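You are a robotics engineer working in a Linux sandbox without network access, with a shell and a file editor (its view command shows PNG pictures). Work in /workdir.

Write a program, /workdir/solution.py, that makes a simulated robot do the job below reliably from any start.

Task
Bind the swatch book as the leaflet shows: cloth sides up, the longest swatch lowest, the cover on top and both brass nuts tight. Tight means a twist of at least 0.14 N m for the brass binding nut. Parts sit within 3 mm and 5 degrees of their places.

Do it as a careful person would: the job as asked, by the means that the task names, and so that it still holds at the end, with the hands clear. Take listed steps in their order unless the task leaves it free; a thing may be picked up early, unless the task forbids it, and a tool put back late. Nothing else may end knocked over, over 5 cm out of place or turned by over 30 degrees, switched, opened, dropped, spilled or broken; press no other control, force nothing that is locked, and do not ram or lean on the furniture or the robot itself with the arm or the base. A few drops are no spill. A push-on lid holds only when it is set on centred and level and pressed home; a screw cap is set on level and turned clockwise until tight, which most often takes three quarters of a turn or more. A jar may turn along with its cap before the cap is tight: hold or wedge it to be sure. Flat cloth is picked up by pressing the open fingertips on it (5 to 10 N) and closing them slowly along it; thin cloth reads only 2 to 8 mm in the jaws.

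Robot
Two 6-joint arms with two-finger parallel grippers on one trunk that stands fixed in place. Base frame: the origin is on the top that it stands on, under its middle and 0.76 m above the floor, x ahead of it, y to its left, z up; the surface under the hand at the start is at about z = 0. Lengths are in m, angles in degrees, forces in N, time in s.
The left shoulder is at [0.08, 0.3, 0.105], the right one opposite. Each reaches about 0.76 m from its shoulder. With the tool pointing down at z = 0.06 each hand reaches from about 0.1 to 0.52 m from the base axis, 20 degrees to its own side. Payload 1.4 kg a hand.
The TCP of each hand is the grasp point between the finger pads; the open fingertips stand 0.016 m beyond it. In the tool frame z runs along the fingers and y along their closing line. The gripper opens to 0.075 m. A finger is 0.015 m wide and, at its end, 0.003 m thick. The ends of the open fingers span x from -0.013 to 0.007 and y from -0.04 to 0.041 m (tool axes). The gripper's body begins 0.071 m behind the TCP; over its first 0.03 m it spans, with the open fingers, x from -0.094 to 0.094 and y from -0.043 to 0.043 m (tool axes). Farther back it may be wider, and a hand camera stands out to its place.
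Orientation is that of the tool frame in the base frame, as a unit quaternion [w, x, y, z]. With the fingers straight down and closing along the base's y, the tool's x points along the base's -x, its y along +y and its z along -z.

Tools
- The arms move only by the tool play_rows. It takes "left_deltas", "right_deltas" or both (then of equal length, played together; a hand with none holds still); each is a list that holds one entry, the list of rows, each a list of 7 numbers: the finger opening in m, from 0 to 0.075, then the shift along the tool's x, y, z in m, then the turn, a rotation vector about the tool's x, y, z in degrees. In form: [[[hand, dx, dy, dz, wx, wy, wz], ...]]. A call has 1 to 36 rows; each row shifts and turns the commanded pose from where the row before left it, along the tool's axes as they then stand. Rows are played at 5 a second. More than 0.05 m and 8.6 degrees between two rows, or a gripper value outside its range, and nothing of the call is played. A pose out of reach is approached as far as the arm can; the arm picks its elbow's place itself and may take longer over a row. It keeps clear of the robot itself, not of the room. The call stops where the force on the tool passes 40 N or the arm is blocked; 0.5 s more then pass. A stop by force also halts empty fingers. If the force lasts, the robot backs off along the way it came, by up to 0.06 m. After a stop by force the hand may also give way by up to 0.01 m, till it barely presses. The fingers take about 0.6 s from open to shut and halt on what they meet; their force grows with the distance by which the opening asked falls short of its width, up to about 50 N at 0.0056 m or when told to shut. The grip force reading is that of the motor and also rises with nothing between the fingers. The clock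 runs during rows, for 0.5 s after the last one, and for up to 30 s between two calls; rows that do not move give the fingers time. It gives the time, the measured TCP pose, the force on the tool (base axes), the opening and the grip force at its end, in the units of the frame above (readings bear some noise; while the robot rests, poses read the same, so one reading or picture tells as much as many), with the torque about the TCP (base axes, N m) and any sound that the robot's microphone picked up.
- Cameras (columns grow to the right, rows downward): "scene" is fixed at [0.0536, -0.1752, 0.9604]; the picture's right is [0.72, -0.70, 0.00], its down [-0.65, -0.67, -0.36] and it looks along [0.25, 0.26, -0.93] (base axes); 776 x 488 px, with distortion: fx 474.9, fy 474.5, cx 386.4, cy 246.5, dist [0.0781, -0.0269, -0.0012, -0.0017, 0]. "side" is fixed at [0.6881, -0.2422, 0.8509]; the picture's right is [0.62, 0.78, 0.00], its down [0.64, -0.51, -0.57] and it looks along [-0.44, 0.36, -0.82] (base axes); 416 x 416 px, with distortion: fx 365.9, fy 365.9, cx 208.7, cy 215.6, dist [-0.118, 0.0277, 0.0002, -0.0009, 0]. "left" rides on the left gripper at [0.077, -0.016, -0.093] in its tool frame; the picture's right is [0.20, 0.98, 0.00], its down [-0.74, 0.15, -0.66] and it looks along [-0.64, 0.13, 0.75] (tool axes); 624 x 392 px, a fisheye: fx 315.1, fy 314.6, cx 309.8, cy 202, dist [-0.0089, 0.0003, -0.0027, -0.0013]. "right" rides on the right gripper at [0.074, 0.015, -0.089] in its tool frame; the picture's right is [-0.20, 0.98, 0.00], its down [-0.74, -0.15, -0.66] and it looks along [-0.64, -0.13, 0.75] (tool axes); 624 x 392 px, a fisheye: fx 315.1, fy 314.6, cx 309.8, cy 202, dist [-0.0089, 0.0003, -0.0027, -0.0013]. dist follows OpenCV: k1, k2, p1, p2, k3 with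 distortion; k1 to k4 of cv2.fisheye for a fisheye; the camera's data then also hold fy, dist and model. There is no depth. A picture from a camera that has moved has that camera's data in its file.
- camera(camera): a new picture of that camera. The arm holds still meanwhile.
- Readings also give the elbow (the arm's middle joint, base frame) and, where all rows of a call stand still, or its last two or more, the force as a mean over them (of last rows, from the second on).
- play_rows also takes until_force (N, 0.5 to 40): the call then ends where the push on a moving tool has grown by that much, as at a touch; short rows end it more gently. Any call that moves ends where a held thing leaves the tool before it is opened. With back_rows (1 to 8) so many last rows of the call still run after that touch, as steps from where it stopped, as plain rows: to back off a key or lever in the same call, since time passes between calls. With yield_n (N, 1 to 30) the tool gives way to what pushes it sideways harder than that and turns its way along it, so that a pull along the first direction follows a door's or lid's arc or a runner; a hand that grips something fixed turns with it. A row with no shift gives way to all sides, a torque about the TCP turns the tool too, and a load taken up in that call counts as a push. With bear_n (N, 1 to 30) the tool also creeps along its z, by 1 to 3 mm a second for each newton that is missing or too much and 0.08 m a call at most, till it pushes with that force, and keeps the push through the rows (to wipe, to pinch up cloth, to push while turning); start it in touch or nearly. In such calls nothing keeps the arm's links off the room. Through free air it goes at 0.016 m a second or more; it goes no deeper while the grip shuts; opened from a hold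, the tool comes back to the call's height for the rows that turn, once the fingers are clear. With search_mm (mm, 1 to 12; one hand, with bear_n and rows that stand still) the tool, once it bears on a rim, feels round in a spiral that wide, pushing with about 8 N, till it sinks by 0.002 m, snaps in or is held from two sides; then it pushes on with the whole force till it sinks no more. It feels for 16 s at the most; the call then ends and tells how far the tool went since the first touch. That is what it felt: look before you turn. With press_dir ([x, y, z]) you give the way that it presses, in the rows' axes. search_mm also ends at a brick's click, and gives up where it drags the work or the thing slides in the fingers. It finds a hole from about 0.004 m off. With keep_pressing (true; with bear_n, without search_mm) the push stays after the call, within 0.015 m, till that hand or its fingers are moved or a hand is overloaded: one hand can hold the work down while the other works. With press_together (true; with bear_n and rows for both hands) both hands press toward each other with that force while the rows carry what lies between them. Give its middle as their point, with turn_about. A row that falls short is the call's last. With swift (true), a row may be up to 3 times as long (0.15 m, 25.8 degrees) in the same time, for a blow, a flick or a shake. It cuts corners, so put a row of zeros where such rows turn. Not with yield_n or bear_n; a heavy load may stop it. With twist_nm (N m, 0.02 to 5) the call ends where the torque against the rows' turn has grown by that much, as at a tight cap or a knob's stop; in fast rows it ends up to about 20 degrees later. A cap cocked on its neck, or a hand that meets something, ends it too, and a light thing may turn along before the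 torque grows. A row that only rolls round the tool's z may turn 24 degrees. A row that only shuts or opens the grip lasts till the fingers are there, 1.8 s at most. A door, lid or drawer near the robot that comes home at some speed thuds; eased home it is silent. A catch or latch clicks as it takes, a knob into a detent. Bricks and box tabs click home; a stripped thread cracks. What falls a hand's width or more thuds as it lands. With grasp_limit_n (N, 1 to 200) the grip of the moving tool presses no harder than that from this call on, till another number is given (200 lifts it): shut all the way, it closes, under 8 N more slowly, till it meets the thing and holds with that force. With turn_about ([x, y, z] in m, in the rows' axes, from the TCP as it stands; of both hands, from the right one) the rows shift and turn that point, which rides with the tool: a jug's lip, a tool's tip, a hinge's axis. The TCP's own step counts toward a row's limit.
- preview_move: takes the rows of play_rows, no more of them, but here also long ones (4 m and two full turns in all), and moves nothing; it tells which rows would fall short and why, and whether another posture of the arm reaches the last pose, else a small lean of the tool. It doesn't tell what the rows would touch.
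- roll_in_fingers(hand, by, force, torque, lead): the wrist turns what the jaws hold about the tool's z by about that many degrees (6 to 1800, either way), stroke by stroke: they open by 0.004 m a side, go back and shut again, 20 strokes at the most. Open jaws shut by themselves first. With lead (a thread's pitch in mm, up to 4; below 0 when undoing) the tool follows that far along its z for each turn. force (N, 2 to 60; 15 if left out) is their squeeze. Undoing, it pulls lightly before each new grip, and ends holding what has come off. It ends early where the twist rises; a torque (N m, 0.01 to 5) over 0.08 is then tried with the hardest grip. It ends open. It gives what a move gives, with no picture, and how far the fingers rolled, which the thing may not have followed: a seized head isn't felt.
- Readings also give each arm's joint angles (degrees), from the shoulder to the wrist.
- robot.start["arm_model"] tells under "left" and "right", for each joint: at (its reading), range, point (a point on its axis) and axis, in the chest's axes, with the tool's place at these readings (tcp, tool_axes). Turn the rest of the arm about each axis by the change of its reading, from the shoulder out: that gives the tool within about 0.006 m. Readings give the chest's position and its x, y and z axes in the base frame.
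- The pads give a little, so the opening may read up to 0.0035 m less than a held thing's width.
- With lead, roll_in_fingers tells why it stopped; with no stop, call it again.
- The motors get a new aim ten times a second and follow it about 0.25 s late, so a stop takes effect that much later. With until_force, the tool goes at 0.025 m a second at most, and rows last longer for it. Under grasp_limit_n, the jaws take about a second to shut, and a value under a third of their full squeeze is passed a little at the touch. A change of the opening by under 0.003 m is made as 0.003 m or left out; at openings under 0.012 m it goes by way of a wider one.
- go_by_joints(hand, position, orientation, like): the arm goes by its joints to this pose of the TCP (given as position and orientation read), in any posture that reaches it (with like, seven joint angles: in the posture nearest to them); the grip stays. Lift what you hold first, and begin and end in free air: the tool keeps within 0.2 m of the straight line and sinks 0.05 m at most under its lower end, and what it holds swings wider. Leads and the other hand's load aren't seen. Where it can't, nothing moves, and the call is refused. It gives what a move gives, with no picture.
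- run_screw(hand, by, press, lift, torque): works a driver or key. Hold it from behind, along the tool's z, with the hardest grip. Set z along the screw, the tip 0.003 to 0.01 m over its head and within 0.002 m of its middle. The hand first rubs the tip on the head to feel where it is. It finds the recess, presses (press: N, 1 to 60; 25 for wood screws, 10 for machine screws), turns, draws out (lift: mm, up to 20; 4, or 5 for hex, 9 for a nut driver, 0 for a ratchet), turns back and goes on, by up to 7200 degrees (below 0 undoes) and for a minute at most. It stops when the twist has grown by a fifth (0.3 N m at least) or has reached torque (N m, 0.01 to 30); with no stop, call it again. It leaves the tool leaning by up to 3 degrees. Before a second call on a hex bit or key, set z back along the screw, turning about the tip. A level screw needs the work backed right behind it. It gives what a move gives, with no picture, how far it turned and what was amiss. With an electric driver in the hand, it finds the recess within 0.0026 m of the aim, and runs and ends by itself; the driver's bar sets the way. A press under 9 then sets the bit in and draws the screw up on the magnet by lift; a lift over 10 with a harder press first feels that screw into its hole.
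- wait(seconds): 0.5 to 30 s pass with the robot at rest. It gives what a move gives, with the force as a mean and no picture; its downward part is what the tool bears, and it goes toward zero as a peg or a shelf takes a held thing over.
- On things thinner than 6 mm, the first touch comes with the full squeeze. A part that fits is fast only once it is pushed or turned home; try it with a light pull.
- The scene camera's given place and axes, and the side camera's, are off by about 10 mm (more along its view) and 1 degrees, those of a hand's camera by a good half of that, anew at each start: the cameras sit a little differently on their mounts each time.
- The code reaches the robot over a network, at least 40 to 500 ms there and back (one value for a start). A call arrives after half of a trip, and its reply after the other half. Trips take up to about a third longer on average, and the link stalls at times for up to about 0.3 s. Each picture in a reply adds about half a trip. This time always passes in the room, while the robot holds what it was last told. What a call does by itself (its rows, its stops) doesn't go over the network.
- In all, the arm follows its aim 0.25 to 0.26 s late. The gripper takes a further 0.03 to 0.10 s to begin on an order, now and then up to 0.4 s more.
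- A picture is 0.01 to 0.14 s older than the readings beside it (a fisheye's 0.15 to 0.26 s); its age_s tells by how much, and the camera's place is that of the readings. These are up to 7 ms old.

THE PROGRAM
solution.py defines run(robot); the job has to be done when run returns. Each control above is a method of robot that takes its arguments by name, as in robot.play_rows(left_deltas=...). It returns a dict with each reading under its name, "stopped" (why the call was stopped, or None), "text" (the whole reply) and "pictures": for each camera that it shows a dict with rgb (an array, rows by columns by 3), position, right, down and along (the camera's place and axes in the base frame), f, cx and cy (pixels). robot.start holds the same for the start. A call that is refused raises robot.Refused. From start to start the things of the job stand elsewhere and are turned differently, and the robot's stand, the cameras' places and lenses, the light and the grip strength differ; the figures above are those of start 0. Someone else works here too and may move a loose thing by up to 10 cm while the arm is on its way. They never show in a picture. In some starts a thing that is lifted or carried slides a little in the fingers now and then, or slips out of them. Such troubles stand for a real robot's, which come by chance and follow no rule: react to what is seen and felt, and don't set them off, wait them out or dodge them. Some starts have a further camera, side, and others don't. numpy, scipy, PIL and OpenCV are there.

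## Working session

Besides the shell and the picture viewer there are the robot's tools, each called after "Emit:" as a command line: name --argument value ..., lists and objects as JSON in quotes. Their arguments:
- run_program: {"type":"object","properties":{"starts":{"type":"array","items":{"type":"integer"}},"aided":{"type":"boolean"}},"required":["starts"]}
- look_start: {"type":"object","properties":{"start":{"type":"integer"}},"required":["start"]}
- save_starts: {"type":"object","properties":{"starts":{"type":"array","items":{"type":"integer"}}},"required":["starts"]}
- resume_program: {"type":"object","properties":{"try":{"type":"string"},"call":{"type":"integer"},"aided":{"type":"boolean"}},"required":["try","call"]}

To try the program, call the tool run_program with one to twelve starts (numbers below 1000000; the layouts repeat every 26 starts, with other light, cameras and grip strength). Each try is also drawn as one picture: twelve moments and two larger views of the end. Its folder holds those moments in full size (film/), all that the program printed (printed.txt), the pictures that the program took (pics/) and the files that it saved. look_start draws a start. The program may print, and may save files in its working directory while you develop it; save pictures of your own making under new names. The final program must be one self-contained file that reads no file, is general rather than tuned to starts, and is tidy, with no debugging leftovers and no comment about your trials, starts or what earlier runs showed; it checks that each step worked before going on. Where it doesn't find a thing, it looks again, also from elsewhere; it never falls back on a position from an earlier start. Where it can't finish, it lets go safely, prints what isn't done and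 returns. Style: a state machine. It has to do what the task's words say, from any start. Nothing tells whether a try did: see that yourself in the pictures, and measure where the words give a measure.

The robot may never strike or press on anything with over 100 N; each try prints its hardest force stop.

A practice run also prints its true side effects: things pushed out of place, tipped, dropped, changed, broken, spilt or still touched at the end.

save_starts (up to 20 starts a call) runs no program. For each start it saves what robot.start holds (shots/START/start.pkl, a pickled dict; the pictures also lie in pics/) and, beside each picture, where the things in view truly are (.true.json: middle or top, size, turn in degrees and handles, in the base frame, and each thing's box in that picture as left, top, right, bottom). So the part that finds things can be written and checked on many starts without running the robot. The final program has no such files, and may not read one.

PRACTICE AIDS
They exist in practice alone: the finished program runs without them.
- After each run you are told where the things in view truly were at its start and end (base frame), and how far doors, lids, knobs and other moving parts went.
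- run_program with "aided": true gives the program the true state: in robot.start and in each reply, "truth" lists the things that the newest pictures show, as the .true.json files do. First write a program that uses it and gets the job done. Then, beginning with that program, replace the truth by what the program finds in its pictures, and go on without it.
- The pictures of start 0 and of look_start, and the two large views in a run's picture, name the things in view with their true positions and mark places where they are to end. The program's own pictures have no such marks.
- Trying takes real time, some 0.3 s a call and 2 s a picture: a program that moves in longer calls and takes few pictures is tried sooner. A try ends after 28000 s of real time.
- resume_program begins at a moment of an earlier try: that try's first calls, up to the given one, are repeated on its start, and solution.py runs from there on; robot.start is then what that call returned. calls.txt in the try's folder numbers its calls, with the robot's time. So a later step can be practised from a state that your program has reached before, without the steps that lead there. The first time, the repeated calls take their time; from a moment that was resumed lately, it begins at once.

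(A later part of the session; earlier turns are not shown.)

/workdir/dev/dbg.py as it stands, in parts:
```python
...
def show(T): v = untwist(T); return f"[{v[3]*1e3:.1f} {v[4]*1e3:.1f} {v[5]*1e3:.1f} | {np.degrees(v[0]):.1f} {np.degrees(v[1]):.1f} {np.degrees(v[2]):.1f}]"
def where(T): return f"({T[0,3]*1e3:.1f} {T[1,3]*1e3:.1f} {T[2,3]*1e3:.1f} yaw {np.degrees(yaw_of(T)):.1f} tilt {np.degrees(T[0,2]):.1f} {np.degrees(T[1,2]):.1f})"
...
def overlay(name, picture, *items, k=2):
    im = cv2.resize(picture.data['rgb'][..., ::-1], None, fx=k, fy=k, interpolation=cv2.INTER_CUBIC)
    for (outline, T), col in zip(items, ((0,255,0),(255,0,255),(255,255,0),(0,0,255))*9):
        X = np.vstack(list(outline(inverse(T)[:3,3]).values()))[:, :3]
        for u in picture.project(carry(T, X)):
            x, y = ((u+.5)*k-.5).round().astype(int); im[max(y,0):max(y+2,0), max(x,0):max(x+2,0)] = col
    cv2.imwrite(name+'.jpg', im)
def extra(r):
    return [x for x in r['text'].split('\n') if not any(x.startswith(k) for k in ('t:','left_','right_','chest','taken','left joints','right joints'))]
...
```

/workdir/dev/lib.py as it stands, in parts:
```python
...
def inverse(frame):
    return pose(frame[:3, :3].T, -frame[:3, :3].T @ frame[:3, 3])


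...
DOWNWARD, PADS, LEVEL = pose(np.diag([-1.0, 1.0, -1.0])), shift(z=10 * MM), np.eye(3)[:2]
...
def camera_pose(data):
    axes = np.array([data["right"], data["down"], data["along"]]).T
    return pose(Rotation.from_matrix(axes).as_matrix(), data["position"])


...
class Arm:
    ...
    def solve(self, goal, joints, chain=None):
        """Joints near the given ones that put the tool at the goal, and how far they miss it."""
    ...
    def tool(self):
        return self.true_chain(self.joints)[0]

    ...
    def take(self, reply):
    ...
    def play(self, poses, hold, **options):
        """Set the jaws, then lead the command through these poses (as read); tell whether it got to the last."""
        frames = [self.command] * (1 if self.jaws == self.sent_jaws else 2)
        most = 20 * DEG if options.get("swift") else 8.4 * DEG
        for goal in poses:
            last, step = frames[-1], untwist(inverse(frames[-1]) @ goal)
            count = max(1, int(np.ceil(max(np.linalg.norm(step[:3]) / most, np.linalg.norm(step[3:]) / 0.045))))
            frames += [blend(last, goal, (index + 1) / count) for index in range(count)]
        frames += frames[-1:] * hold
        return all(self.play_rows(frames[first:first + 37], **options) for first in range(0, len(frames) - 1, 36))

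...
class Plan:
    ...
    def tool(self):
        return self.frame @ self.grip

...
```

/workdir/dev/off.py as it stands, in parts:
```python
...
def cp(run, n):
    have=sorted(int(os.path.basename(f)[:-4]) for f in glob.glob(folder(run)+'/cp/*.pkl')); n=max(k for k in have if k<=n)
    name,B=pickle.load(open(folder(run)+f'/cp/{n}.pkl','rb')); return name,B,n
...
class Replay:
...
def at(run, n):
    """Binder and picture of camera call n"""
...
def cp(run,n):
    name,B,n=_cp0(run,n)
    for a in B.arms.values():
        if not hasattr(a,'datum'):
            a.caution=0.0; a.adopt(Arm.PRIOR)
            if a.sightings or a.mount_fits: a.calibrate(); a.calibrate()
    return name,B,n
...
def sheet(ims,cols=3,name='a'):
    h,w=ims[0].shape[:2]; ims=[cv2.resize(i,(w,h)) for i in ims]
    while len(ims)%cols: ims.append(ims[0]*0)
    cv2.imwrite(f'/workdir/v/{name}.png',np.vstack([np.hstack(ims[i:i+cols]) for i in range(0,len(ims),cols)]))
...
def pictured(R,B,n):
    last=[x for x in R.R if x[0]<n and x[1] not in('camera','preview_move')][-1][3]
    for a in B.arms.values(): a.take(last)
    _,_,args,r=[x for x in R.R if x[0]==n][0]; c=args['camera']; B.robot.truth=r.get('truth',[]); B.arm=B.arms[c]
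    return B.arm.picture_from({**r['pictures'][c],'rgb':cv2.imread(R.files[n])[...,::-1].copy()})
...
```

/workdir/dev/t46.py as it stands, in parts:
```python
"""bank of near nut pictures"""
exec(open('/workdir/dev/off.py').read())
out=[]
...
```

Emit:
run_program --starts '[104,105,110,112,113,116,117,120,122,124,128,129]' --aided true

```text
start 104: the program ran to its end; ended at 826 s after 460 calls; force stops 0; side effects: none; picture: runs/023_start104/film.png
truly, at the start (base frame, m): blue canvas swatch middle [0.349, -0.154, 0.015], turned -84.0 degrees; beige canvas swatch middle [0.205, 0.372, 0.015], turned -112.0 degrees; green canvas swatch middle [0.442, 0.278, 0.015], turned -112.0 degrees; yellow canvas swatch middle [0.18, -0.172, 0.015], turned -84.0 degrees; red canvas swatch middle [0.284, 0.341, 0.015], turned -112.0 degrees; grey canvas swatch middle [0.433, -0.145, 0.015], turned -84.0 degrees; teal canvas swatch middle [0.264, -0.163, 0.015], turned -84.0 degrees; orange canvas swatch middle [0.363, 0.31, 0.015], turned -112.0 degrees; swatch book cover middle [0.443, 0.063, 0.015], turned -102.0 degrees; brass binding nut middle [0.37, 0.063, 0.007], turned -168.0 degrees; brass binding nut middle [0.2, 0.138, 0.007], turned -106.0 degrees; swatch rest middle [0.323, 0.325, 0.007], turned -112.0 degrees; rain hood middle [0.36, -0.4, 0.016], turned 0.0 degrees; swatch rest middle [0.306, -0.158, 0.007], turned -84.0 degrees; cracked louver middle [0.23, -0.41, 0.017], turned 0.0 degrees; knurled hood nut middle [0.5, -0.49, 0.012], turned 0.0 degrees
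truly, at the end (base frame, m): blue canvas swatch middle [0.28, 0.063, 0.013], turned -89.0 degrees; beige canvas swatch middle [0.28, 0.067, 0.017], turned -89.0 degrees; green canvas swatch middle [0.28, 0.073, 0.021], turned -90.0 degrees; yellow canvas swatch middle [0.279, 0.079, 0.025], turned -90.0 degrees; red canvas swatch middle [0.28, 0.084, 0.029], turned -90.0 degrees; grey canvas swatch middle [0.279, 0.09, 0.033], turned -90.0 degrees; teal canvas swatch middle [0.28, 0.095, 0.037], turned -89.0 degrees; orange canvas swatch middle [0.279, 0.1, 0.041], turned -90.0 degrees; swatch book cover middle [0.279, 0.106, 0.045], turned -90.0 degrees; brass binding nut middle [0.28, 0.088, 0.054], turned -110.0 degrees; brass binding nut middle [0.279, 0.136, 0.054], turned 84.0 degrees; cracked louver middle [0.23, -0.41, 0.017], turned 0.0 degrees; scrap tray middle [0.215, -0.56, 0.014], turned 0.0 degrees; cover pole middle [0.38, -0.55, 0.099], turned 0.0 degrees; rain hood middle [0.36, -0.4, 0.016], turned 0.0 degrees; swatch rest middle [0.323, 0.325, 0.007], turned -112.0 degrees
Setback with the cover: it is not where it was seen
The book is bound.

start 105: the program ran to its end; ended at 707 s after 370 calls; force stops 0; side effects: none; picture: runs/023_start105/film.png
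truly, at the start (base frame, m): blue canvas swatch middle [0.323, -0.097, 0.015], turned -74.0 degrees; beige canvas swatch middle [0.229, 0.398, 0.015], turned -89.0 degrees; green canvas swatch middle [0.484, 0.403, 0.015], turned -89.0 degrees; yellow canvas swatch middle [0.16, -0.145, 0.015], turned -74.0 degrees; red canvas swatch middle [0.314, 0.4, 0.015], turned -89.0 degrees; grey canvas swatch middle [0.404, -0.074, 0.015], turned -74.0 degrees; teal canvas swatch middle [0.241, -0.121, 0.015], turned -74.0 degrees; orange canvas swatch middle [0.399, 0.401, 0.015], turned -89.0 degrees; swatch book cover middle [0.437, 0.179, 0.015], turned -91.0 degrees; brass binding nut middle [0.17, 0.215, 0.007], turned -154.0 degrees; brass binding nut middle [0.361, 0.279, 0.007], turned -11.0 degrees; rain hood middle [0.36, -0.3, 0.016], turned 0.0 degrees; swatch rest middle [0.356, 0.401, 0.007], turned -89.0 degrees; swatch rest middle [0.437, 0.179, 0.007], turned -91.0 degrees; cover pole middle [0.38, -0.45, 0.099], turned 0.0 degrees; knurled hood nut middle [0.5, -0.39, 0.012], turned 0.0 degrees
truly, at the end (base frame, m): blue canvas swatch middle [0.28, 0.162, 0.013], turned -89.0 degrees; beige canvas swatch middle [0.279, 0.167, 0.017], turned -90.0 degrees; green canvas swatch middle [0.279, 0.173, 0.021], turned -90.0 degrees; yellow canvas swatch middle [0.28, 0.178, 0.025], turned -89.0 degrees; red canvas swatch middle [0.28, 0.184, 0.029], turned -89.0 degrees; grey canvas swatch middle [0.279, 0.189, 0.033], turned -89.0 degrees; teal canvas swatch middle [0.279, 0.195, 0.037], turned -89.0 degrees; orange canvas swatch middle [0.279, 0.2, 0.041], turned -89.0 degrees; swatch book cover middle [0.279, 0.206, 0.045], turned -89.0 degrees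; brass binding nut middle [0.279, 0.236, 0.054], turned 12.0 degrees; brass binding nut middle [0.28, 0.188, 0.054], turned 97.0 degrees; scrap tray middle [0.215, -0.46, 0.014], turned 0.0 degrees; cracked louver middle [0.23, -0.31, 0.017], turned 0.0 degrees; cover pole middle [0.38, -0.45, 0.099], turned 0.0 degrees; swatch rest middle [0.356, 0.401, 0.007], turned -89.0 degrees; rain hood middle [0.36, -0.3, 0.016], turned 0.0 degrees
The book is bound.

start 110: the program ran to its end; ended at 740 s after 375 calls; force stops 0; side effects: none; picture: runs/023_start110/film.png
truly, at the start (base frame, m): blue canvas swatch middle [0.37, -0.21, 0.015], turned -109.0 degrees; beige canvas swatch middle [0.193, 0.281, 0.015], turned -68.0 degrees; green canvas swatch middle [0.429, 0.377, 0.015], turned -68.0 degrees; yellow canvas swatch middle [0.209, -0.155, 0.015], turned -109.0 degrees; red canvas swatch middle [0.272, 0.313, 0.015], turned -68.0 degrees; grey canvas swatch middle [0.451, -0.237, 0.015], turned -109.0 degrees; teal canvas swatch middle [0.29, -0.182, 0.015], turned -109.0 degrees; orange canvas swatch middle [0.35, 0.345, 0.015], turned -68.0 degrees; swatch book cover middle [0.415, 0.027, 0.015], turned -84.0 degrees; brass binding nut middle [0.132, 0.077, 0.007], turned 136.0 degrees; brass binding nut middle [0.378, 0.181, 0.007], turned -71.0 degrees; swatch rest middle [0.311, 0.329, 0.007], turned -68.0 degrees; rain hood middle [0.36, -0.4, 0.016], turned 0.0 degrees; swatch rest middle [0.33, -0.196, 0.007], turned -109.0 degrees; cracked louver middle [0.23, -0.41, 0.017], turned 0.0 degrees; knurled hood nut middle [0.5, -0.49, 0.012], turned 0.0 degrees
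truly, at the end (base frame, m): blue canvas swatch middle [0.281, 0.062, 0.013], turned -90.0 degrees; beige canvas swatch middle [0.281, 0.067, 0.017], turned -90.0 degrees; green canvas swatch middle [0.28, 0.073, 0.021], turned -90.0 degrees; yellow canvas swatch middle [0.281, 0.079, 0.025], turned -90.0 degrees; red canvas swatch middle [0.28, 0.083, 0.029], turned -90.0 degrees; grey canvas swatch middle [0.281, 0.09, 0.033], turned -89.0 degrees; teal canvas swatch middle [0.281, 0.095, 0.037], turned -90.0 degrees; orange canvas swatch middle [0.28, 0.1, 0.041], turned -89.0 degrees; swatch book cover middle [0.28, 0.106, 0.045], turned -90.0 degrees; brass binding nut middle [0.281, 0.088, 0.054], turned -88.0 degrees; brass binding nut middle [0.281, 0.136, 0.054], turned -103.0 degrees; cracked louver middle [0.23, -0.41, 0.017], turned 0.0 degrees; scrap tray middle [0.215, -0.56, 0.014], turned 0.0 degrees; rain hood middle [0.36, -0.4, 0.016], turned 0.0 degrees; cover pole middle [0.38, -0.55, 0.099], turned 0.0 degrees; swatch rest middle [0.311, 0.329, 0.007], turned -68.0 degrees
The book is bound.

start 112: the program ran to its end; ended at 907 s after 527 calls; force stops 0; side effects: none; picture: runs/023_start112/film.png
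truly, at the start (base frame, m): blue canvas swatch middle [0.379, -0.136, 0.015], turned -71.0 degrees; beige canvas swatch middle [0.197, 0.365, 0.015], turned -103.0 degrees; green canvas swatch middle [0.445, 0.307, 0.015], turned -103.0 degrees; yellow canvas swatch middle [0.218, -0.192, 0.015], turned -71.0 degrees; red canvas swatch middle [0.28, 0.346, 0.015], turned -103.0 degrees; grey canvas swatch middle [0.459, -0.108, 0.015], turned -71.0 degrees; teal canvas swatch middle [0.298, -0.164, 0.015], turned -71.0 degrees; orange canvas swatch middle [0.363, 0.326, 0.015], turned -103.0 degrees; swatch book cover middle [0.396, 0.153, 0.015], turned -82.0 degrees; brass binding nut middle [0.503, 0.124, 0.007], turned 81.0 degrees; brass binding nut middle [0.171, 0.035, 0.007], turned -151.0 degrees; swatch rest middle [0.321, 0.336, 0.007], turned -103.0 degrees; rain hood middle [0.36, -0.4, 0.016], turned 0.0 degrees; swatch rest middle [0.396, 0.153, 0.007], turned -82.0 degrees; swatch rest middle [0.338, -0.151, 0.007], turned -71.0 degrees; cracked louver middle [0.23, -0.41, 0.017], turned 0.0 degrees
truly, at the end (base frame, m): blue canvas swatch middle [0.281, 0.063, 0.013], turned -89.0 degrees; beige canvas swatch middle [0.281, 0.068, 0.017], turned -89.0 degrees; green canvas swatch middle [0.28, 0.073, 0.021], turned -89.0 degrees; yellow canvas swatch middle [0.28, 0.079, 0.025], turned -89.0 degrees; red canvas swatch middle [0.28, 0.083, 0.029], turned -90.0 degrees; grey canvas swatch middle [0.279, 0.089, 0.033], turned -90.0 degrees; teal canvas swatch middle [0.279, 0.095, 0.037], turned -89.0 degrees; orange canvas swatch middle [0.28, 0.101, 0.041], turned -89.0 degrees; swatch book cover middle [0.279, 0.106, 0.045], turned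 -89.0 degrees; brass binding nut middle [0.28, 0.088, 0.054], turned 125.0 degrees; brass binding nut middle [0.279, 0.136, 0.054], turned -6.0 degrees; cracked louver middle [0.23, -0.41, 0.017], turned 0.0 degrees; scrap tray middle [0.215, -0.56, 0.014], turned 0.0 degrees; swatch rest middle [0.321, 0.336, 0.007], turned -103.0 degrees; cover pole middle [0.38, -0.55, 0.099], turned 0.0 degrees; rain hood middle [0.36, -0.4, 0.016], turned 0.0 degrees
Setback with the swatch of 120 mm: it does not go onto the posts
The book is bound.

start 113: the program ran to its end; ended at 858 s after 457 calls; force stops 0; side effects: none; picture: runs/023_start113/film.png
truly, at the start (base frame, m): blue canvas swatch middle [0.351, -0.155, 0.015], turned -67.0 degrees; beige canvas swatch middle [0.184, 0.321, 0.015], turned -100.0 degrees; green canvas swatch middle [0.436, 0.278, 0.015], turned -100.0 degrees; yellow canvas swatch middle [0.195, -0.222, 0.015], turned -67.0 degrees; red canvas swatch middle [0.268, 0.307, 0.015], turned -100.0 degrees; grey canvas swatch middle [0.429, -0.121, 0.015], turned -67.0 degrees; teal canvas swatch middle [0.273, -0.189, 0.015], turned -67.0 degrees; orange canvas swatch middle [0.352, 0.292, 0.015], turned -100.0 degrees; swatch book cover middle [0.416, 0.088, 0.015], turned -80.0 degrees; brass binding nut middle [0.538, 0.357, 0.007], turned -94.0 degrees; brass binding nut middle [0.382, 0.165, 0.007], turned 130.0 degrees; swatch rest middle [0.309, 0.3, 0.007], turned -100.0 degrees; rain hood middle [0.36, -0.4, 0.016], turned 0.0 degrees; swatch rest middle [0.311, -0.172, 0.007], turned -67.0 degrees; cracked louver middle [0.23, -0.41, 0.017], turned 0.0 degrees; swatch rest middle [0.416, 0.088, 0.007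], turned -80.0 degrees
truly, at the end (base frame, m): blue canvas swatch middle [0.281, 0.062, 0.013], turned -89.0 degrees; beige canvas swatch middle [0.281, 0.068, 0.017], turned -89.0 degrees; green canvas swatch middle [0.281, 0.073, 0.021], turned -89.0 degrees; yellow canvas swatch middle [0.28, 0.078, 0.025], turned -90.0 degrees; red canvas swatch middle [0.28, 0.084, 0.029], turned -90.0 degrees; grey canvas swatch middle [0.28, 0.09, 0.033], turned -89.0 degrees; teal canvas swatch middle [0.28, 0.095, 0.037], turned -90.0 degrees; orange canvas swatch middle [0.28, 0.1, 0.041], turned -90.0 degrees; swatch book cover middle [0.28, 0.106, 0.045], turned -90.0 degrees; brass binding nut middle [0.28, 0.088, 0.054], turned -111.0 degrees; brass binding nut middle [0.279, 0.136, 0.054], turned 102.0 degrees; cracked louver middle [0.23, -0.41, 0.017], turned 0.0 degrees; scrap tray middle [0.215, -0.56, 0.014], turned 0.0 degrees; cover pole middle [0.38, -0.55, 0.099], turned 0.0 degrees; rain hood middle [0.36, -0.4, 0.016], turned 0.0 degrees; swatch rest middle [0.309, 0.3, 0.007], turned -100.0 degrees
The book is bound.

start 116: the program ran to its end; ended at 924 s after 451 calls; force stops 0; side effects: none; picture: runs/023_start116/film.png
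truly, at the start (base frame, m): blue canvas swatch middle [0.357, -0.204, 0.015], turned -72.0 degrees; beige canvas swatch middle [0.17, 0.284, 0.015], turned -85.0 degrees; green canvas swatch middle [0.424, 0.308, 0.015], turned -85.0 degrees; yellow canvas swatch middle [0.195, -0.257, 0.015], turned -72.0 degrees; red canvas swatch middle [0.254, 0.292, 0.015], turned -85.0 degrees; grey canvas swatch middle [0.438, -0.178, 0.015], turned -72.0 degrees; teal canvas swatch middle [0.276, -0.231, 0.015], turned -72.0 degrees; orange canvas swatch middle [0.339, 0.3, 0.015], turned -85.0 degrees; swatch book cover middle [0.422, -0.015, 0.015], turned -73.0 degrees; brass binding nut middle [0.419, 0.177, 0.007], turned 111.0 degrees; brass binding nut middle [0.169, 0.009, 0.007], turned -117.0 degrees; swatch rest middle [0.296, 0.296, 0.007], turned -85.0 degrees; rain hood middle [0.36, -0.4, 0.016], turned 0.0 degrees; swatch rest middle [0.316, -0.218, 0.007], turned -72.0 degrees; cracked louver middle [0.23, -0.41, 0.017], turned 0.0 degrees; knurled hood nut middle [0.5, -0.49, 0.012], turned 0.0 degrees
truly, at the end (base frame, m): blue canvas swatch middle [0.281, 0.061, 0.013], turned -90.0 degrees; beige canvas swatch middle [0.28, 0.067, 0.017], turned -90.0 degrees; green canvas swatch middle [0.28, 0.072, 0.021], turned -90.0 degrees; yellow canvas swatch middle [0.28, 0.079, 0.025], turned -90.0 degrees; red canvas swatch middle [0.281, 0.084, 0.029], turned -90.0 degrees; grey canvas swatch middle [0.28, 0.089, 0.033], turned -90.0 degrees; teal canvas swatch middle [0.28, 0.094, 0.037], turned -89.0 degrees; orange canvas swatch middle [0.28, 0.1, 0.041], turned -90.0 degrees; swatch book cover middle [0.28, 0.106, 0.045], turned -90.0 degrees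; brass binding nut middle [0.28, 0.088, 0.054], turned 67.0 degrees; brass binding nut middle [0.28, 0.136, 0.054], turned 39.0 degrees; cracked louver middle [0.23, -0.41, 0.017], turned 0.0 degrees; scrap tray middle [0.215, -0.56, 0.014], turned 0.0 degrees; rain hood middle [0.36, -0.4, 0.016], turned 0.0 degrees; cover pole middle [0.38, -0.55, 0.099], turned 0.0 degrees; swatch rest middle [0.296, 0.296, 0.007], turned -85.0 degrees
The book is bound.

start 117: the program ran to its end; ended at 826 s after 454 calls; force stops 0; side effects: none; picture: runs/023_start117/film.png
truly, at the start (base frame, m): blue canvas swatch middle [0.391, -0.192, 0.015], turned -85.0 degrees; beige canvas swatch middle [0.212, 0.275, 0.015], turned -78.0 degrees; green canvas swatch middle [0.461, 0.33, 0.015], turned -78.0 degrees; yellow canvas swatch middle [0.221, -0.206, 0.015], turned -85.0 degrees; red canvas swatch middle [0.295, 0.293, 0.015], turned -78.0 degrees; grey canvas swatch middle [0.475, -0.185, 0.015], turned -85.0 degrees; teal canvas swatch middle [0.306, -0.199, 0.015], turned -85.0 degrees; orange canvas swatch middle [0.378, 0.311, 0.015], turned -78.0 degrees; swatch book cover middle [0.417, 0.02, 0.015], turned -88.0 degrees; brass binding nut middle [0.274, -0.102, 0.007], turned -129.0 degrees; brass binding nut middle [0.137, 0.064, 0.007], turned -85.0 degrees; swatch rest middle [0.336, 0.302, 0.007], turned -78.0 degrees; rain hood middle [0.36, -0.4, 0.016], turned 0.0 degrees; swatch rest middle [0.348, -0.196, 0.007], turned -85.0 degrees; cracked louver middle [0.23, -0.41, 0.017], turned 0.0 degrees; knurled hood nut middle [0.5, -0.49, 0.012], turned 0.0 degrees
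truly, at the end (base frame, m): blue canvas swatch middle [0.279, 0.062, 0.013], turned -90.0 degrees; beige canvas swatch middle [0.279, 0.067, 0.017], turned -90.0 degrees; green canvas swatch middle [0.28, 0.073, 0.021], turned -90.0 degrees; yellow canvas swatch middle [0.28, 0.079, 0.025], turned -90.0 degrees; red canvas swatch middle [0.28, 0.083, 0.029], turned -90.0 degrees; grey canvas swatch middle [0.28, 0.089, 0.033], turned -88.0 degrees; teal canvas swatch middle [0.279, 0.095, 0.037], turned -89.0 degrees; orange canvas swatch middle [0.28, 0.1, 0.041], turned -89.0 degrees; swatch book cover middle [0.28, 0.106, 0.045], turned -89.0 degrees; brass binding nut middle [0.28, 0.089, 0.054], turned -145.0 degrees; brass binding nut middle [0.279, 0.137, 0.054], turned 65.0 degrees; cracked louver middle [0.23, -0.41, 0.017], turned 0.0 degrees; scrap tray middle [0.215, -0.56, 0.014], turned 0.0 degrees; cover pole middle [0.38, -0.55, 0.099], turned 0.0 degrees; swatch rest middle [0.336, 0.302, 0.007], turned -78.0 degrees; rain hood middle [0.36, -0.4, 0.016], turned 0.0 degrees
Setback with the swatch of 109 mm: the right arm was stopped: it fell short
Setback with the swatch of 109 mm: the right arm was stopped: it fell short
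Setback with the swatch of 109 mm: it is no longer under the hand
Setback with the swatch of 109 mm: it is not where it was seen
The book is bound.

start 120: the program ran to its end; ended at 845 s after 393 calls; force stops 0; side effects: none; picture: runs/023_start120/film.png
truly, at the start (base frame, m): blue canvas swatch middle [0.31, -0.121, 0.015], turned -96.0 degrees; beige canvas swatch middle [0.194, 0.419, 0.015], turned -88.0 degrees; green canvas swatch middle [0.448, 0.43, 0.015], turned -88.0 degrees; yellow canvas swatch middle [0.142, -0.102, 0.015], turned -96.0 degrees; red canvas swatch middle [0.278, 0.423, 0.015], turned -88.0 degrees; grey canvas swatch middle [0.395, -0.13, 0.015], turned -96.0 degrees; teal canvas swatch middle [0.226, -0.111, 0.015], turned -96.0 degrees; orange canvas swatch middle [0.363, 0.426, 0.015], turned -88.0 degrees; swatch book cover middle [0.416, 0.153, 0.015], turned -98.0 degrees; brass binding nut middle [0.481, 0.295, 0.007], turned -115.0 degrees; brass binding nut middle [0.346, 0.328, 0.007], turned -157.0 degrees; rain hood middle [0.36, -0.3, 0.016], turned 0.0 degrees; cover pole middle [0.38, -0.45, 0.099], turned 0.0 degrees; knurled hood nut middle [0.5, -0.39, 0.012], turned 0.0 degrees; cracked louver middle [0.23, -0.31, 0.017], turned 0.0 degrees; swatch rest middle [0.268, -0.116, 0.007], turned -96.0 degrees
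truly, at the end (base frame, m): blue canvas swatch middle [0.279, 0.161, 0.013], turned -90.0 degrees; beige canvas swatch middle [0.28, 0.168, 0.017], turned -89.0 degrees; green canvas swatch middle [0.28, 0.173, 0.021], turned -90.0 degrees; yellow canvas swatch middle [0.279, 0.179, 0.025], turned -89.0 degrees; red canvas swatch middle [0.279, 0.184, 0.029], turned -90.0 degrees; grey canvas swatch middle [0.279, 0.189, 0.033], turned -90.0 degrees; teal canvas swatch middle [0.279, 0.195, 0.037], turned -90.0 degrees; orange canvas swatch middle [0.279, 0.2, 0.041], turned -90.0 degrees; swatch book cover middle [0.279, 0.206, 0.045], turned -89.0 degrees; brass binding nut middle [0.279, 0.236, 0.054], turned -126.0 degrees; brass binding nut middle [0.28, 0.188, 0.054], turned 177.0 degrees; scrap tray middle [0.215, -0.46, 0.014], turned 0.0 degrees; swatch rest middle [0.32, 0.424, 0.007], turned -88.0 degrees; cracked louver middle [0.23, -0.31, 0.017], turned 0.0 degrees; cover pole middle [0.38, -0.45, 0.099], turned 0.0 degrees; rain hood middle [0.36, -0.3, 0.016], turned 0.0 degrees
The book is bound.

start 122: the program ran to its end; ended at 760 s after 407 calls; force stops 0; side effects: none; picture: runs/023_start122/film.png
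truly, at the start (base frame, m): blue canvas swatch middle [0.301, -0.103, 0.015], turned -105.0 degrees; beige canvas swatch middle [0.166, 0.386, 0.015], turned -91.0 degrees; green canvas swatch middle [0.421, 0.383, 0.015], turned -91.0 degrees; yellow canvas swatch middle [0.137, -0.06, 0.015], turned -105.0 degrees; red canvas swatch middle [0.251, 0.385, 0.015], turned -91.0 degrees; grey canvas swatch middle [0.383, -0.124, 0.015], turned -105.0 degrees; teal canvas swatch middle [0.219, -0.082, 0.015], turned -105.0 degrees; orange canvas swatch middle [0.336, 0.384, 0.015], turned -91.0 degrees; swatch book cover middle [0.427, 0.204, 0.015], turned -89.0 degrees; brass binding nut middle [0.184, 0.208, 0.007], turned 9.0 degrees; brass binding nut middle [0.483, -0.15, 0.007], turned 104.0 degrees; rain hood middle [0.36, -0.3, 0.016], turned 0.0 degrees; swatch rest middle [0.427, 0.204, 0.007], turned -89.0 degrees; swatch rest middle [0.293, 0.385, 0.007], turned -91.0 degrees; cover pole middle [0.38, -0.45, 0.099], turned 0.0 degrees; knurled hood nut middle [0.5, -0.39, 0.012], turned 0.0 degrees
truly, at the end (base frame, m): blue canvas swatch middle [0.281, 0.162, 0.013], turned -90.0 degrees; beige canvas swatch middle [0.279, 0.168, 0.017], turned -91.0 degrees; green canvas swatch middle [0.28, 0.172, 0.021], turned -91.0 degrees; yellow canvas swatch middle [0.28, 0.178, 0.025], turned -91.0 degrees; red canvas swatch middle [0.28, 0.183, 0.029], turned -90.0 degrees; grey canvas swatch middle [0.28, 0.189, 0.033], turned -90.0 degrees; teal canvas swatch middle [0.28, 0.194, 0.037], turned -90.0 degrees; orange canvas swatch middle [0.28, 0.2, 0.041], turned -90.0 degrees; swatch book cover middle [0.28, 0.206, 0.045], turned -90.0 degrees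; brass binding nut middle [0.28, 0.236, 0.054], turned -179.0 degrees; brass binding nut middle [0.28, 0.188, 0.054], turned -128.0 degrees; scrap tray middle [0.215, -0.46, 0.014], turned 0.0 degrees; cracked louver middle [0.23, -0.31, 0.017], turned 0.0 degrees; swatch rest middle [0.293, 0.385, 0.007], turned -91.0 degrees; cover pole middle [0.38, -0.45, 0.099], turned 0.0 degrees; rain hood middle [0.36, -0.3, 0.016], turned 0.0 degrees
The book is bound.

start 124: the program ran to its end; ended at 1157 s after 497 calls; force stops 0; side effects: wj book back tipped; picture: runs/023_start124/film.png
truly, at the start (base frame, m): blue canvas swatch middle [0.366, -0.195, 0.015], turned -94.0 degrees; beige canvas swatch middle [0.208, 0.333, 0.015], turned -96.0 degrees; green canvas swatch middle [0.461, 0.307, 0.015], turned -96.0 degrees; yellow canvas swatch middle [0.196, -0.183, 0.015], turned -94.0 degrees; red canvas swatch middle [0.292, 0.324, 0.015], turned -96.0 degrees; grey canvas swatch middle [0.451, -0.201, 0.015], turned -94.0 degrees; teal canvas swatch middle [0.281, -0.189, 0.015], turned -94.0 degrees; orange canvas swatch middle [0.377, 0.315, 0.015], turned -96.0 degrees; swatch book cover middle [0.414, 0.024, 0.015], turned -110.0 degrees; brass binding nut middle [0.2, -0.019, 0.007], turned 90.0 degrees; brass binding nut middle [0.524, -0.084, 0.007], turned 162.0 degrees; swatch rest middle [0.334, 0.32, 0.007], turned -96.0 degrees; rain hood middle [0.36, -0.4, 0.016], turned 0.0 degrees; swatch rest middle [0.323, -0.192, 0.007], turned -94.0 degrees; cracked louver middle [0.23, -0.41, 0.017], turned 0.0 degrees; knurled hood nut middle [0.5, -0.49, 0.012], turned 0.0 degrees
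truly, at the end (base frame, m): blue canvas swatch middle [0.187, 0.045, 0.032], turned -153.0 degrees; beige canvas swatch middle [0.193, 0.048, 0.031], turned -153.0 degrees; green canvas swatch middle [0.199, 0.051, 0.029], turned -153.0 degrees; yellow canvas swatch middle [0.205, 0.054, 0.027], turned -153.0 degrees; red canvas swatch middle [0.21, 0.057, 0.025], turned -153.0 degrees; grey canvas swatch middle [0.217, 0.059, 0.023], turned -153.0 degrees; teal canvas swatch middle [0.222, 0.062, 0.021], turned -153.0 degrees; orange canvas swatch middle [0.228, 0.065, 0.02], turned -153.0 degrees; swatch book cover middle [0.233, 0.069, 0.018], turned -154.0 degrees; brass binding nut middle [0.263, 0.083, 0.02], turned -121.0 degrees; brass binding nut middle [0.3, 0.106, 0.015], turned 140.0 degrees; cracked louver middle [0.23, -0.41, 0.017], turned 0.0 degrees; scrap tray middle [0.215, -0.56, 0.014], turned 0.0 degrees; cover pole middle [0.38, -0.55, 0.099], turned 0.0 degrees; rain hood middle [0.36, -0.4, 0.016], turned 0.0 degrees; swatch rest middle [0.334, 0.32, 0.007], turned -96.0 degrees
Setback with the second nut: it is not on its post
Setback with the second nut: it is not where it was seen
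Setback with the second nut: it is not where it was seen
Setback with the second nut: it is not where it was seen
Setback with the second nut: it is not where it was seen
Setback with the second nut: it is not where it was seen
Not done: the second nut

start 128: the program ran to its end; ended at 807 s after 476 calls; force stops 0; side effects: none; picture: runs/023_start128/film.png
truly, at the start (base frame, m): blue canvas swatch middle [0.263, -0.118, 0.015], turned -91.0 degrees; beige canvas swatch middle [0.167, 0.343, 0.015], turned -78.0 degrees; green canvas swatch middle [0.416, 0.398, 0.015], turned -78.0 degrees; yellow canvas swatch middle [0.094, -0.114, 0.015], turned -91.0 degrees; red canvas swatch middle [0.25, 0.361, 0.015], turned -78.0 degrees; grey canvas swatch middle [0.348, -0.119, 0.015], turned -91.0 degrees; teal canvas swatch middle [0.178, -0.116, 0.015], turned -91.0 degrees; orange canvas swatch middle [0.333, 0.379, 0.015], turned -78.0 degrees; swatch book cover middle [0.407, 0.207, 0.015], turned -108.0 degrees; brass binding nut middle [0.439, -0.056, 0.007], turned -46.0 degrees; brass binding nut middle [0.342, 0.007, 0.007], turned 141.0 degrees; rain hood middle [0.36, -0.3, 0.016], turned 0.0 degrees; swatch rest middle [0.407, 0.207, 0.007], turned -108.0 degrees; cover pole middle [0.38, -0.45, 0.099], turned 0.0 degrees; knurled hood nut middle [0.5, -0.39, 0.012], turned 0.0 degrees; swatch rest middle [0.291, 0.37, 0.007], turned -78.0 degrees
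truly, at the end (base frame, m): blue canvas swatch middle [0.28, 0.162, 0.013], turned -90.0 degrees; beige canvas swatch middle [0.28, 0.168, 0.017], turned -90.0 degrees; green canvas swatch middle [0.28, 0.173, 0.021], turned -90.0 degrees; yellow canvas swatch middle [0.28, 0.179, 0.025], turned -90.0 degrees; red canvas swatch middle [0.28, 0.184, 0.029], turned -90.0 degrees; grey canvas swatch middle [0.28, 0.19, 0.033], turned -89.0 degrees; teal canvas swatch middle [0.279, 0.195, 0.037], turned -90.0 degrees; orange canvas swatch middle [0.28, 0.2, 0.041], turned -90.0 degrees; swatch book cover middle [0.279, 0.205, 0.045], turned -90.0 degrees; brass binding nut middle [0.28, 0.188, 0.054], turned -60.0 degrees; brass binding nut middle [0.279, 0.236, 0.054], turned -50.0 degrees; scrap tray middle [0.215, -0.46, 0.014], turned 0.0 degrees; swatch rest middle [0.291, 0.37, 0.007], turned -78.0 degrees; cracked louver middle [0.23, -0.31, 0.017], turned 0.0 degrees; cover pole middle [0.38, -0.45, 0.099], turned 0.0 degrees; rain hood middle [0.36, -0.3, 0.016], turned 0.0 degrees
The book is bound.

start 129: the program ran to its end; ended at 872 s after 420 calls; force stops 0; side effects: none; picture: runs/023_start129/film.png
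truly, at the start (base frame, m): blue canvas swatch middle [0.36, -0.219, 0.015], turned -91.0 degrees; beige canvas swatch middle [0.209, 0.238, 0.015], turned -70.0 degrees; green canvas swatch middle [0.448, 0.326, 0.015], turned -70.0 degrees; yellow canvas swatch middle [0.19, -0.218, 0.015], turned -91.0 degrees; red canvas swatch middle [0.288, 0.268, 0.015], turned -70.0 degrees; grey canvas swatch middle [0.445, -0.22, 0.015], turned -91.0 degrees; teal canvas swatch middle [0.275, -0.218, 0.015], turned -91.0 degrees; orange canvas swatch middle [0.368, 0.297, 0.015], turned -70.0 degrees; swatch book cover middle [0.393, -0.035, 0.015], turned -94.0 degrees; brass binding nut middle [0.391, 0.158, 0.007], turned 124.0 degrees; brass binding nut middle [0.36, 0.087, 0.007], turned 88.0 degrees; swatch rest middle [0.328, 0.282, 0.007], turned -70.0 degrees; swatch rest middle [0.317, -0.219, 0.007], turned -91.0 degrees; swatch rest middle [0.393, -0.035, 0.007], turned -94.0 degrees; rain hood middle [0.36, -0.45, 0.016], turned 0.0 degrees; swatch book back middle [0.28, 0.01, 0.031], turned -90.0 degrees
truly, at the end (base frame, m): blue canvas swatch middle [0.28, 0.013, 0.013], turned -89.0 degrees; beige canvas swatch middle [0.28, 0.019, 0.017], turned -89.0 degrees; green canvas swatch middle [0.28, 0.023, 0.021], turned -89.0 degrees; yellow canvas swatch middle [0.28, 0.029, 0.025], turned -89.0 degrees; red canvas swatch middle [0.28, 0.034, 0.029], turned -89.0 degrees; grey canvas swatch middle [0.28, 0.039, 0.033], turned -89.0 degrees; teal canvas swatch middle [0.279, 0.046, 0.037], turned -89.0 degrees; orange canvas swatch middle [0.279, 0.051, 0.041], turned -90.0 degrees; swatch book cover middle [0.279, 0.056, 0.045], turned -90.0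 degrees; brass binding nut middle [0.279, 0.087, 0.054], turned 81.0 degrees; brass binding nut middle [0.28, 0.039, 0.054], turned -172.0 degrees; cracked louver middle [0.23, -0.46, 0.017], turned 0.0 degrees; scrap tray middle [0.215, -0.61, 0.014], turned 0.0 degrees; rain hood middle [0.36, -0.45, 0.016], turned 0.0 degrees; cover pole middle [0.38, -0.6, 0.099], turned 0.0 degrees; swatch rest middle [0.328, 0.282, 0.007], turned -70.0 degrees
Setback with the second nut: the left arm was stopped: stopped in row 7 (left hand): the held thing left the tool; the commanded pose is now the measured one
The book is bound.
```

```bash
cd /workdir; n=$(grep -n "DONE the first nut" runs/023_start124/log.txt | cut -d: -f1); sed -n "$n,+75p" runs/023_start124/log.txt | cut -c1-270
```

```text
    DONE the first nut
 705.9 #334 choose [10] left
    plan right (530.2 -85.5 14.0 yaw 30.0 tilt 0.0 0.0) S 30 via stopover over 0
 705.9 #337 approach [10] left
    seen 0@(516,-84,12,-0)
    measure (514.0 -85.4 6.9 yaw 0.0 tilt 0.0 0.0) rim:48/48 bore:17/20 wall:15/22 TRUE(280 136 54 yaw -126 tilt 0) TRUE(524 -84 7 yaw 162 tilt 0)
    plan right (514.0 -85.4 13.9 yaw 0.0 tilt 0.0 0.0) S 20 via stopover over 0
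 724.0 #343 grasp [10] right
    measure (517.2 -82.5 6.9 yaw 0.0 tilt 0.0 0.0) rim:47/48 bore:19/20 wall:19/22 TRUE(280 136 54 yaw -126 tilt 0) TRUE(524 -84 7 yaw 162 tilt 0)
 756.3 #348 set_down [10] right
    held  [-0.9 0.4 -2.1 | 0.5 1.6 0.0] at [174.7 239.2 20.0 | -2.6 2.3 89.7] rim:40/48 bore:20/20 wall:7/22 op 19.3 TRUE(280 136 54 yaw -126 tilt 0) TRUE(537 -79 104 yaw 164 tilt 4)
    held  [-2.9 0.8 -0.4 | 0.9 8.2 -0.0] at [-47.0 -101.7 22.4 | -6.9 4.2 90.1] rim:33/48 bore:20/20 wall:12/22 op 19.3 TRUE(220 143 19 yaw -65 tilt 161) TRUE(178 118 52 yaw 164 tilt 9)
    seen 0@(184,151,17,-0)
 788.1 #358 choose [10] right
    plan left (183.7 151.1 16.9 yaw -90.0 tilt 0.0 0.0) S 0  over 0
 788.1 #359 approach [10] right
    seen 0@(188,150,16,-0)
    measure (187.9 149.5 7.1 yaw -0.0 tilt 0.0 0.0) rim:47/48 bore:20/20 wall:16/22 TRUE(245 130 20 yaw -89 tilt 160) TRUE(187 154 7 yaw 164 tilt 0)
    plan left (187.9 149.5 14.1 yaw -90.0 tilt 0.0 0.0) S 0  over 0
 803.6 #363 grasp [10] left
    measure (187.7 149.9 7.1 yaw -90.0 tilt 0.0 0.0) rim:46/48 bore:20/20 wall:21/22 TRUE(259 111 20 yaw -104 tilt 160) TRUE(187 154 7 yaw 164 tilt 0)
 813.3 #368 line_up [10] left
    held  [1.2 0.2 -4.9 | -0.3 -2.3 0.0] at [-63.9 -94.5 28.4 | -0.2 -1.7 -0.3] rim:31/48 bore:9/20 wall:18/22 op 19.3 TRUE(264 97 20 yaw -113 tilt 160) TRUE(187 153 82 yaw 164 tilt 0)
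    held  [1.3 -0.1 -4.3 | 0.1 2.9 0.0] at [-12.9 8.6 25.1 | -6.6 2.4 149.6] rim:35/48 bore:14/20 wall:15/22 op 19.3 TRUE(264 97 20 yaw -113 tilt 160) TRUE(289 103 79 yaw -46 tilt 1)
    book (281.5 110.7 0.0 yaw -89.2 tilt 0.0 0.0) back [-0.4 1.1 0.0 | 0.0 0.0 -0.1] | post 1:9/32 BACK(198 53 yaw -146)
 822.9 #372 thread [10] left
    held  [1.3 -0.1 -4.7 | 0.2 -1.0 0.0] at [0.8 0.5 13.2 | 4.9 -1.4 149.6] rim:30/48 bore:14/20 wall:16/22 op 19.3 TRUE(264 97 20 yaw -113 tilt 160) TRUE(282 89 68 yaw -46 tilt 4)
    book (281.5 110.7 0.0 yaw -89.2 tilt 0.0 0.0) back [-0.4 1.1 0.0 | 0.0 0.0 -0.1] | post 1:0/0 BACK(198 53 yaw -146)
    settled [0.0 -0.5 0.1 | 0.3 -0.1 -0.2] trim [ 0.14  0.02 -0.08  0.21  0.03 -0.45]
    held  [1.3 -0.2 -4.4 | 0.6 1.5 0.0] at [1.1 1.9 5.9 | -3.4 0.3 149.8] rim:31/48 bore:17/20 wall:14/22 op 19.3 TRUE(264 97 20 yaw -114 tilt 160) TRUE(283 88 60 yaw -46 tilt 2)
 831.4 #378 start_nut [10] left
    turned False 0.53 (2.0 2.3 4.8 yaw -58.0 tilt -0.1 0.2) j6 -93 F [ 1.2 -1.4  0.3] M [0.01, 0.04, 0.05] op 19.4 30.6
 838.7 #379 wind_back [10] left
    nut False (-4.5 0.2 9.6 yaw 0.0 tilt 0.0 0.0) in hand [-4.76  5.55  0.92] rim:14/48 bore:9/20 wall:5/22 TRUE(263 83 20 yaw -121 tilt 160) TRUE(300 106 15 yaw 140 tilt 167)
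  SETBACK it is not on its post
 843.0 #381 recover [10] left
 846.8 #383 revisit_nut [10] left
    nut False (4.3 8.1 9.6 yaw -0.0 tilt 0.0 0.0) in hand [ -0.29 -10.    35.41] rim:7/48 bore:10/20 wall:9/22 TRUE(263 83 20 yaw -121 tilt 160) TRUE(300 106 15 yaw 140 tilt 167)
    nut False (7.2 -5.7 11.0 yaw 0.0 tilt 0.0 0.0) in hand [-0.65 -7.89 35.53] rim:11/48 bore:4/20 wall:7/22 TRUE(263 83 20 yaw -121 tilt 160) TRUE(300 106 15 yaw 140 tilt 167)
 854.4 #387 recover [10] left
    seen 
 857.4 #390 choose [10] left
 857.4 #390 survey [10] left
    seen 
    seen 85@(535,192,64,-4) 0@(305,103,11,-0)
 864.8 #394 choose [10] left
    plan left (305.0 102.5 14.0 yaw -90.0 tilt 0.0 0.0) S 0  over 0
 864.8 #395 approach [10] left
    seen 
  SETBACK it is not where it was seen
 869.6 #397 recover [10] left
    seen 
 872.9 #400 choose [10] left
 872.9 #400 survey [10] left
    seen 
    seen 
    seen 
    seen 
    seen 
    seen 
    seen 84@(528,180,62,3)
    seen 
    seen 
    seen 
    seen 0@(293,92,7,-0)
 942.5 #423 choose [10] right
    plan left (292.8 91.8 14.0 yaw -90.0 tilt 0.0 0.0) S 0  over 0
 942.5 #424 approach [10] right
    seen 
  SETBACK it is not where it was seen
 951.5 #426 recover [10] left
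    seen 
 954.8 #429 choose [10] left
 954.8 #429 survey [10] left
    seen 
    seen 
```

```bash
cd /workdir && cat > /tmp/t.py <<'E'
exec(open('/workdir/dev/off.py').read())
run='023_start124'; R=Replay(run); name,B,n=cp(run,348); a=B.arms['right']
print(np.degrees(a.calibration[:6]),a.calibration[6:12],'trim',np.degrees(a.trim))
for n,what,args,r in R.R:
    if 334<=n<=360:
        if what=='play_rows':
            a.take(r); print(n,r['t'],np.degrees(a.joints),where(a.tool@inverse(DOWNWARD)),r['right_wrist_force'],[x for x in extra(r) if x.strip()])
        else: print(n,what,r.get('t'),r['text'][:100].replace('\n',' ') if what=='preview_move' else '')
E
python3 /tmp/t.py | cut -c1-260; sed -n '346,356p' runs/023_start124/calls.txt | cut -c1-200; ls runs/023_start124/film
```

```text
[-0.01 -1.33 -0.12 -4.16 -1.69 -3.13] [ 0.   -0.05 -0.06 -0.13 -0.39 -0.  ] trim [-0.05 -0.26  0.3  -0.26 -0.28 -0.21]
334 705.9 [-59.78 -20.58  95.15  84.88  90.01   0.65] (149.9 -476.6 241.4 yaw -57.1 tilt -13.4 19.7) [-0.1, 0.2, -0.1] []
335 preview_move None every row is in reach
336 preview_move None every row is in reach
337 preview_move None every row is in reach
338 715.9 [-59.78 -20.58  95.15  84.88  90.01   0.65] (149.9 -476.6 241.4 yaw -57.1 tilt -13.4 19.7) [0.5, -0.7, -0.5] []
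339 724.0 [22.52 31.54 76.95 44.55 87.95 -3.37] (496.1 -109.1 79.0 yaw 30.0 tilt -24.8 -14.3) [-2.0, -1.4, -0.2] []
340 camera None 
341 preview_move None every row is in reach
342 preview_move None every row is in reach
343 preview_move None every row is in reach
344 749.7 [ 25.48  49.66  51.98  62.13 100.16  27.28] (512.8 -86.5 43.5 yaw -0.2 tilt -20.4 -0.5) [0.4, -0.1, 1.8] []
345 camera None 
346 752.8 [ 25.64  51.63  53.57  59.3  100.37  27.48] (514.6 -84.4 20.1 yaw -0.1 tilt -19.8 -0.1) [-1.5, -0.4, -0.3] []
347 754.0 [ 25.65  51.92  53.34  59.36 100.3   27.38] (514.8 -84.1 18.8 yaw -0.0 tilt -19.7 -0.1) [1.3, 0.6, 1.2] []
348 756.3 [ 25.43  62.32  17.32  86.91 100.28  27.23] (513.8 -86.8 87.8 yaw 0.2 tilt -18.1 0.7) [4.5, 1.2, 0.3] []
349 camera None 
350 preview_move None every row is in reach
351 preview_move None every row is in reach
352 779.0 [ 76.08  43.62  51.97  84.79 113.08  77.45] (173.6 133.0 88.3 yaw 1.7 tilt -20.7 2.2) [-2.0, -7.4, -3.6] []
353 camera None 
354 782.3 [ 76.87  42.55  64.86  69.78 115.43  78.23] (176.8 144.4 40.9 yaw 0.4 tilt -23.4 -0.3) [0.7, 1.6, 2.2] []
355 785.0 [ 77.33  42.55  68.3   64.92 116.81  78.67] (178.0 149.0 26.9 yaw -0.2 tilt -24.9 -1.4) [0.1, 2.0, 3.0] []
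356 786.3 [ 77.36  42.51  68.51  64.52 116.76  78.65] (177.8 149.8 26.3 yaw -0.3 tilt -24.9 -1.6) [-0.3, 1.8, 2.2] []
357 788.1 [ 77.04  42.47  50.61  81.45 116.55  78.58] (180.3 151.9 105.4 yaw -1.0 tilt -24.9 -2.4) [-1.2, -6.5, -3.4] []
358 camera None 
359 preview_move None every row is in reach
360 796.7 [-59.57 -20.82  95.1   84.35  90.16   0.89] (151.1 -477.8 243.0 yaw -57.1 tilt -13.7 20.3) [0.9, -0.5, 0.7] []
346 752.8 s play_rows
347 754.0 s play_rows
348 756.3 s play_rows
349 756.7 s camera
350 774.1 s preview_move
351 774.4 s preview_move
352 779.0 s play_rows
353 779.3 s camera
354 782.3 s play_rows
355 785.0 s play_rows
356 786.3 s play_rows
00_0s.png
01_49s.png
02_88s.png
03_134s.png
04_187s.png
05_268s.png
06_423s.png
07_586s.png
08_786s.png
09_919s.png
10_1026s.png
11_1157s.png
```

```bash
cd /workdir && cat > /tmp/t.py <<'E'
exec(open('/workdir/dev/off.py').read())
run='023_start124'; ims=[]
for n in (345,349,353,358):
    B,p=at(run,n); a=B.arm
    read=camera_pose(p.data)@inverse(a.nominal_mount); print(n,'pic vs reading',show(inverse(a.read_tool)@read),np.degrees(a.solve(read,a.joints,a.chain)[0]),np.degrees(a.joints),p.data.get('age_s'))
    overlay('/tmp/ov',p,(jig_outline,inverse(p.eye)@a.jig),k=1); ims.append(cv2.imread('/tmp/ov.jpg'))
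sheet(ims,2)
R=Replay(run); print([x for x in R.R if x[0]==348][0][3]['text']); print([x for x in R.R if x[0]==349][0][3]['text'])
E
python3 /tmp/t.py | cut -c1-260
```

```text
345 pic vs reading [0.2 -0.0 0.2 | -0.2 0.1 -0.1] [25.42 49.64 52.06 62.08 99.94 27.12] [ 25.48  49.66  51.98  62.13 100.16  27.28] 0.206
349 pic vs reading [4.0 -0.5 8.3 | 0.6 1.2 -0.3] [ 25.4   63.18  17.73  87.   100.22  27.18] [ 25.43  62.32  17.32  86.91 100.28  27.23] 0.187
353 pic vs reading [0.5 0.9 0.0 | -0.3 0.1 -0.1] [ 76.11  43.52  52.19  84.4  112.9   77.28] [ 76.08  43.62  51.97  84.79 113.08  77.45] 0.177
358 pic vs reading [0.3 -0.1 0.1 | -0.1 0.1 -0.1] [ 77.02  42.36  50.85  81.26 116.42  78.44] [ 77.04  42.47  50.61  81.45 116.55  78.58] 0.184
t: 756.3
left_position: [0.1521, 0.4658, 0.2325]
left_orientation: [0.15, -0.496, 0.851, 0.088]
left_wrist_force: [1.0, -0.8, -0.9]
left_wrist_torque: [-0.04, -0.02, 0.0]
left_opening: 0.0346
left_grip_force: 0.0
left_joint angles: [-61.0, -20.5, 0.0, 95.6, 84.9, 89.9, -0.5]
left_elbow: [0.025, 0.2372, 0.3521]
right_position: [0.5175, -0.0932, 0.0871]
right_orientation: [0.144, 0.026, 0.989, -0.028]
right_wrist_force: [4.5, 1.2, 0.3]
right_wrist_torque: [-0.02, 0.07, -0.01]
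right_opening: 0.0193
right_grip_force: 49.9
right_joint angles: [25.4, 62.3, 0.0, 17.3, 87.0, 100.3, 27.3]
right_elbow: [0.2891, -0.1911, 0.228]
right joints allow a turn about the tool's z of: [90.0, 0.0]
chest position: [-0.0001, 0.0001, 0.1051]
chest axes: [[1.0, 0.0, 0.0], [0.0, 1.0, 0.0], [0.0, 0.0, 1.0]]
taken
```

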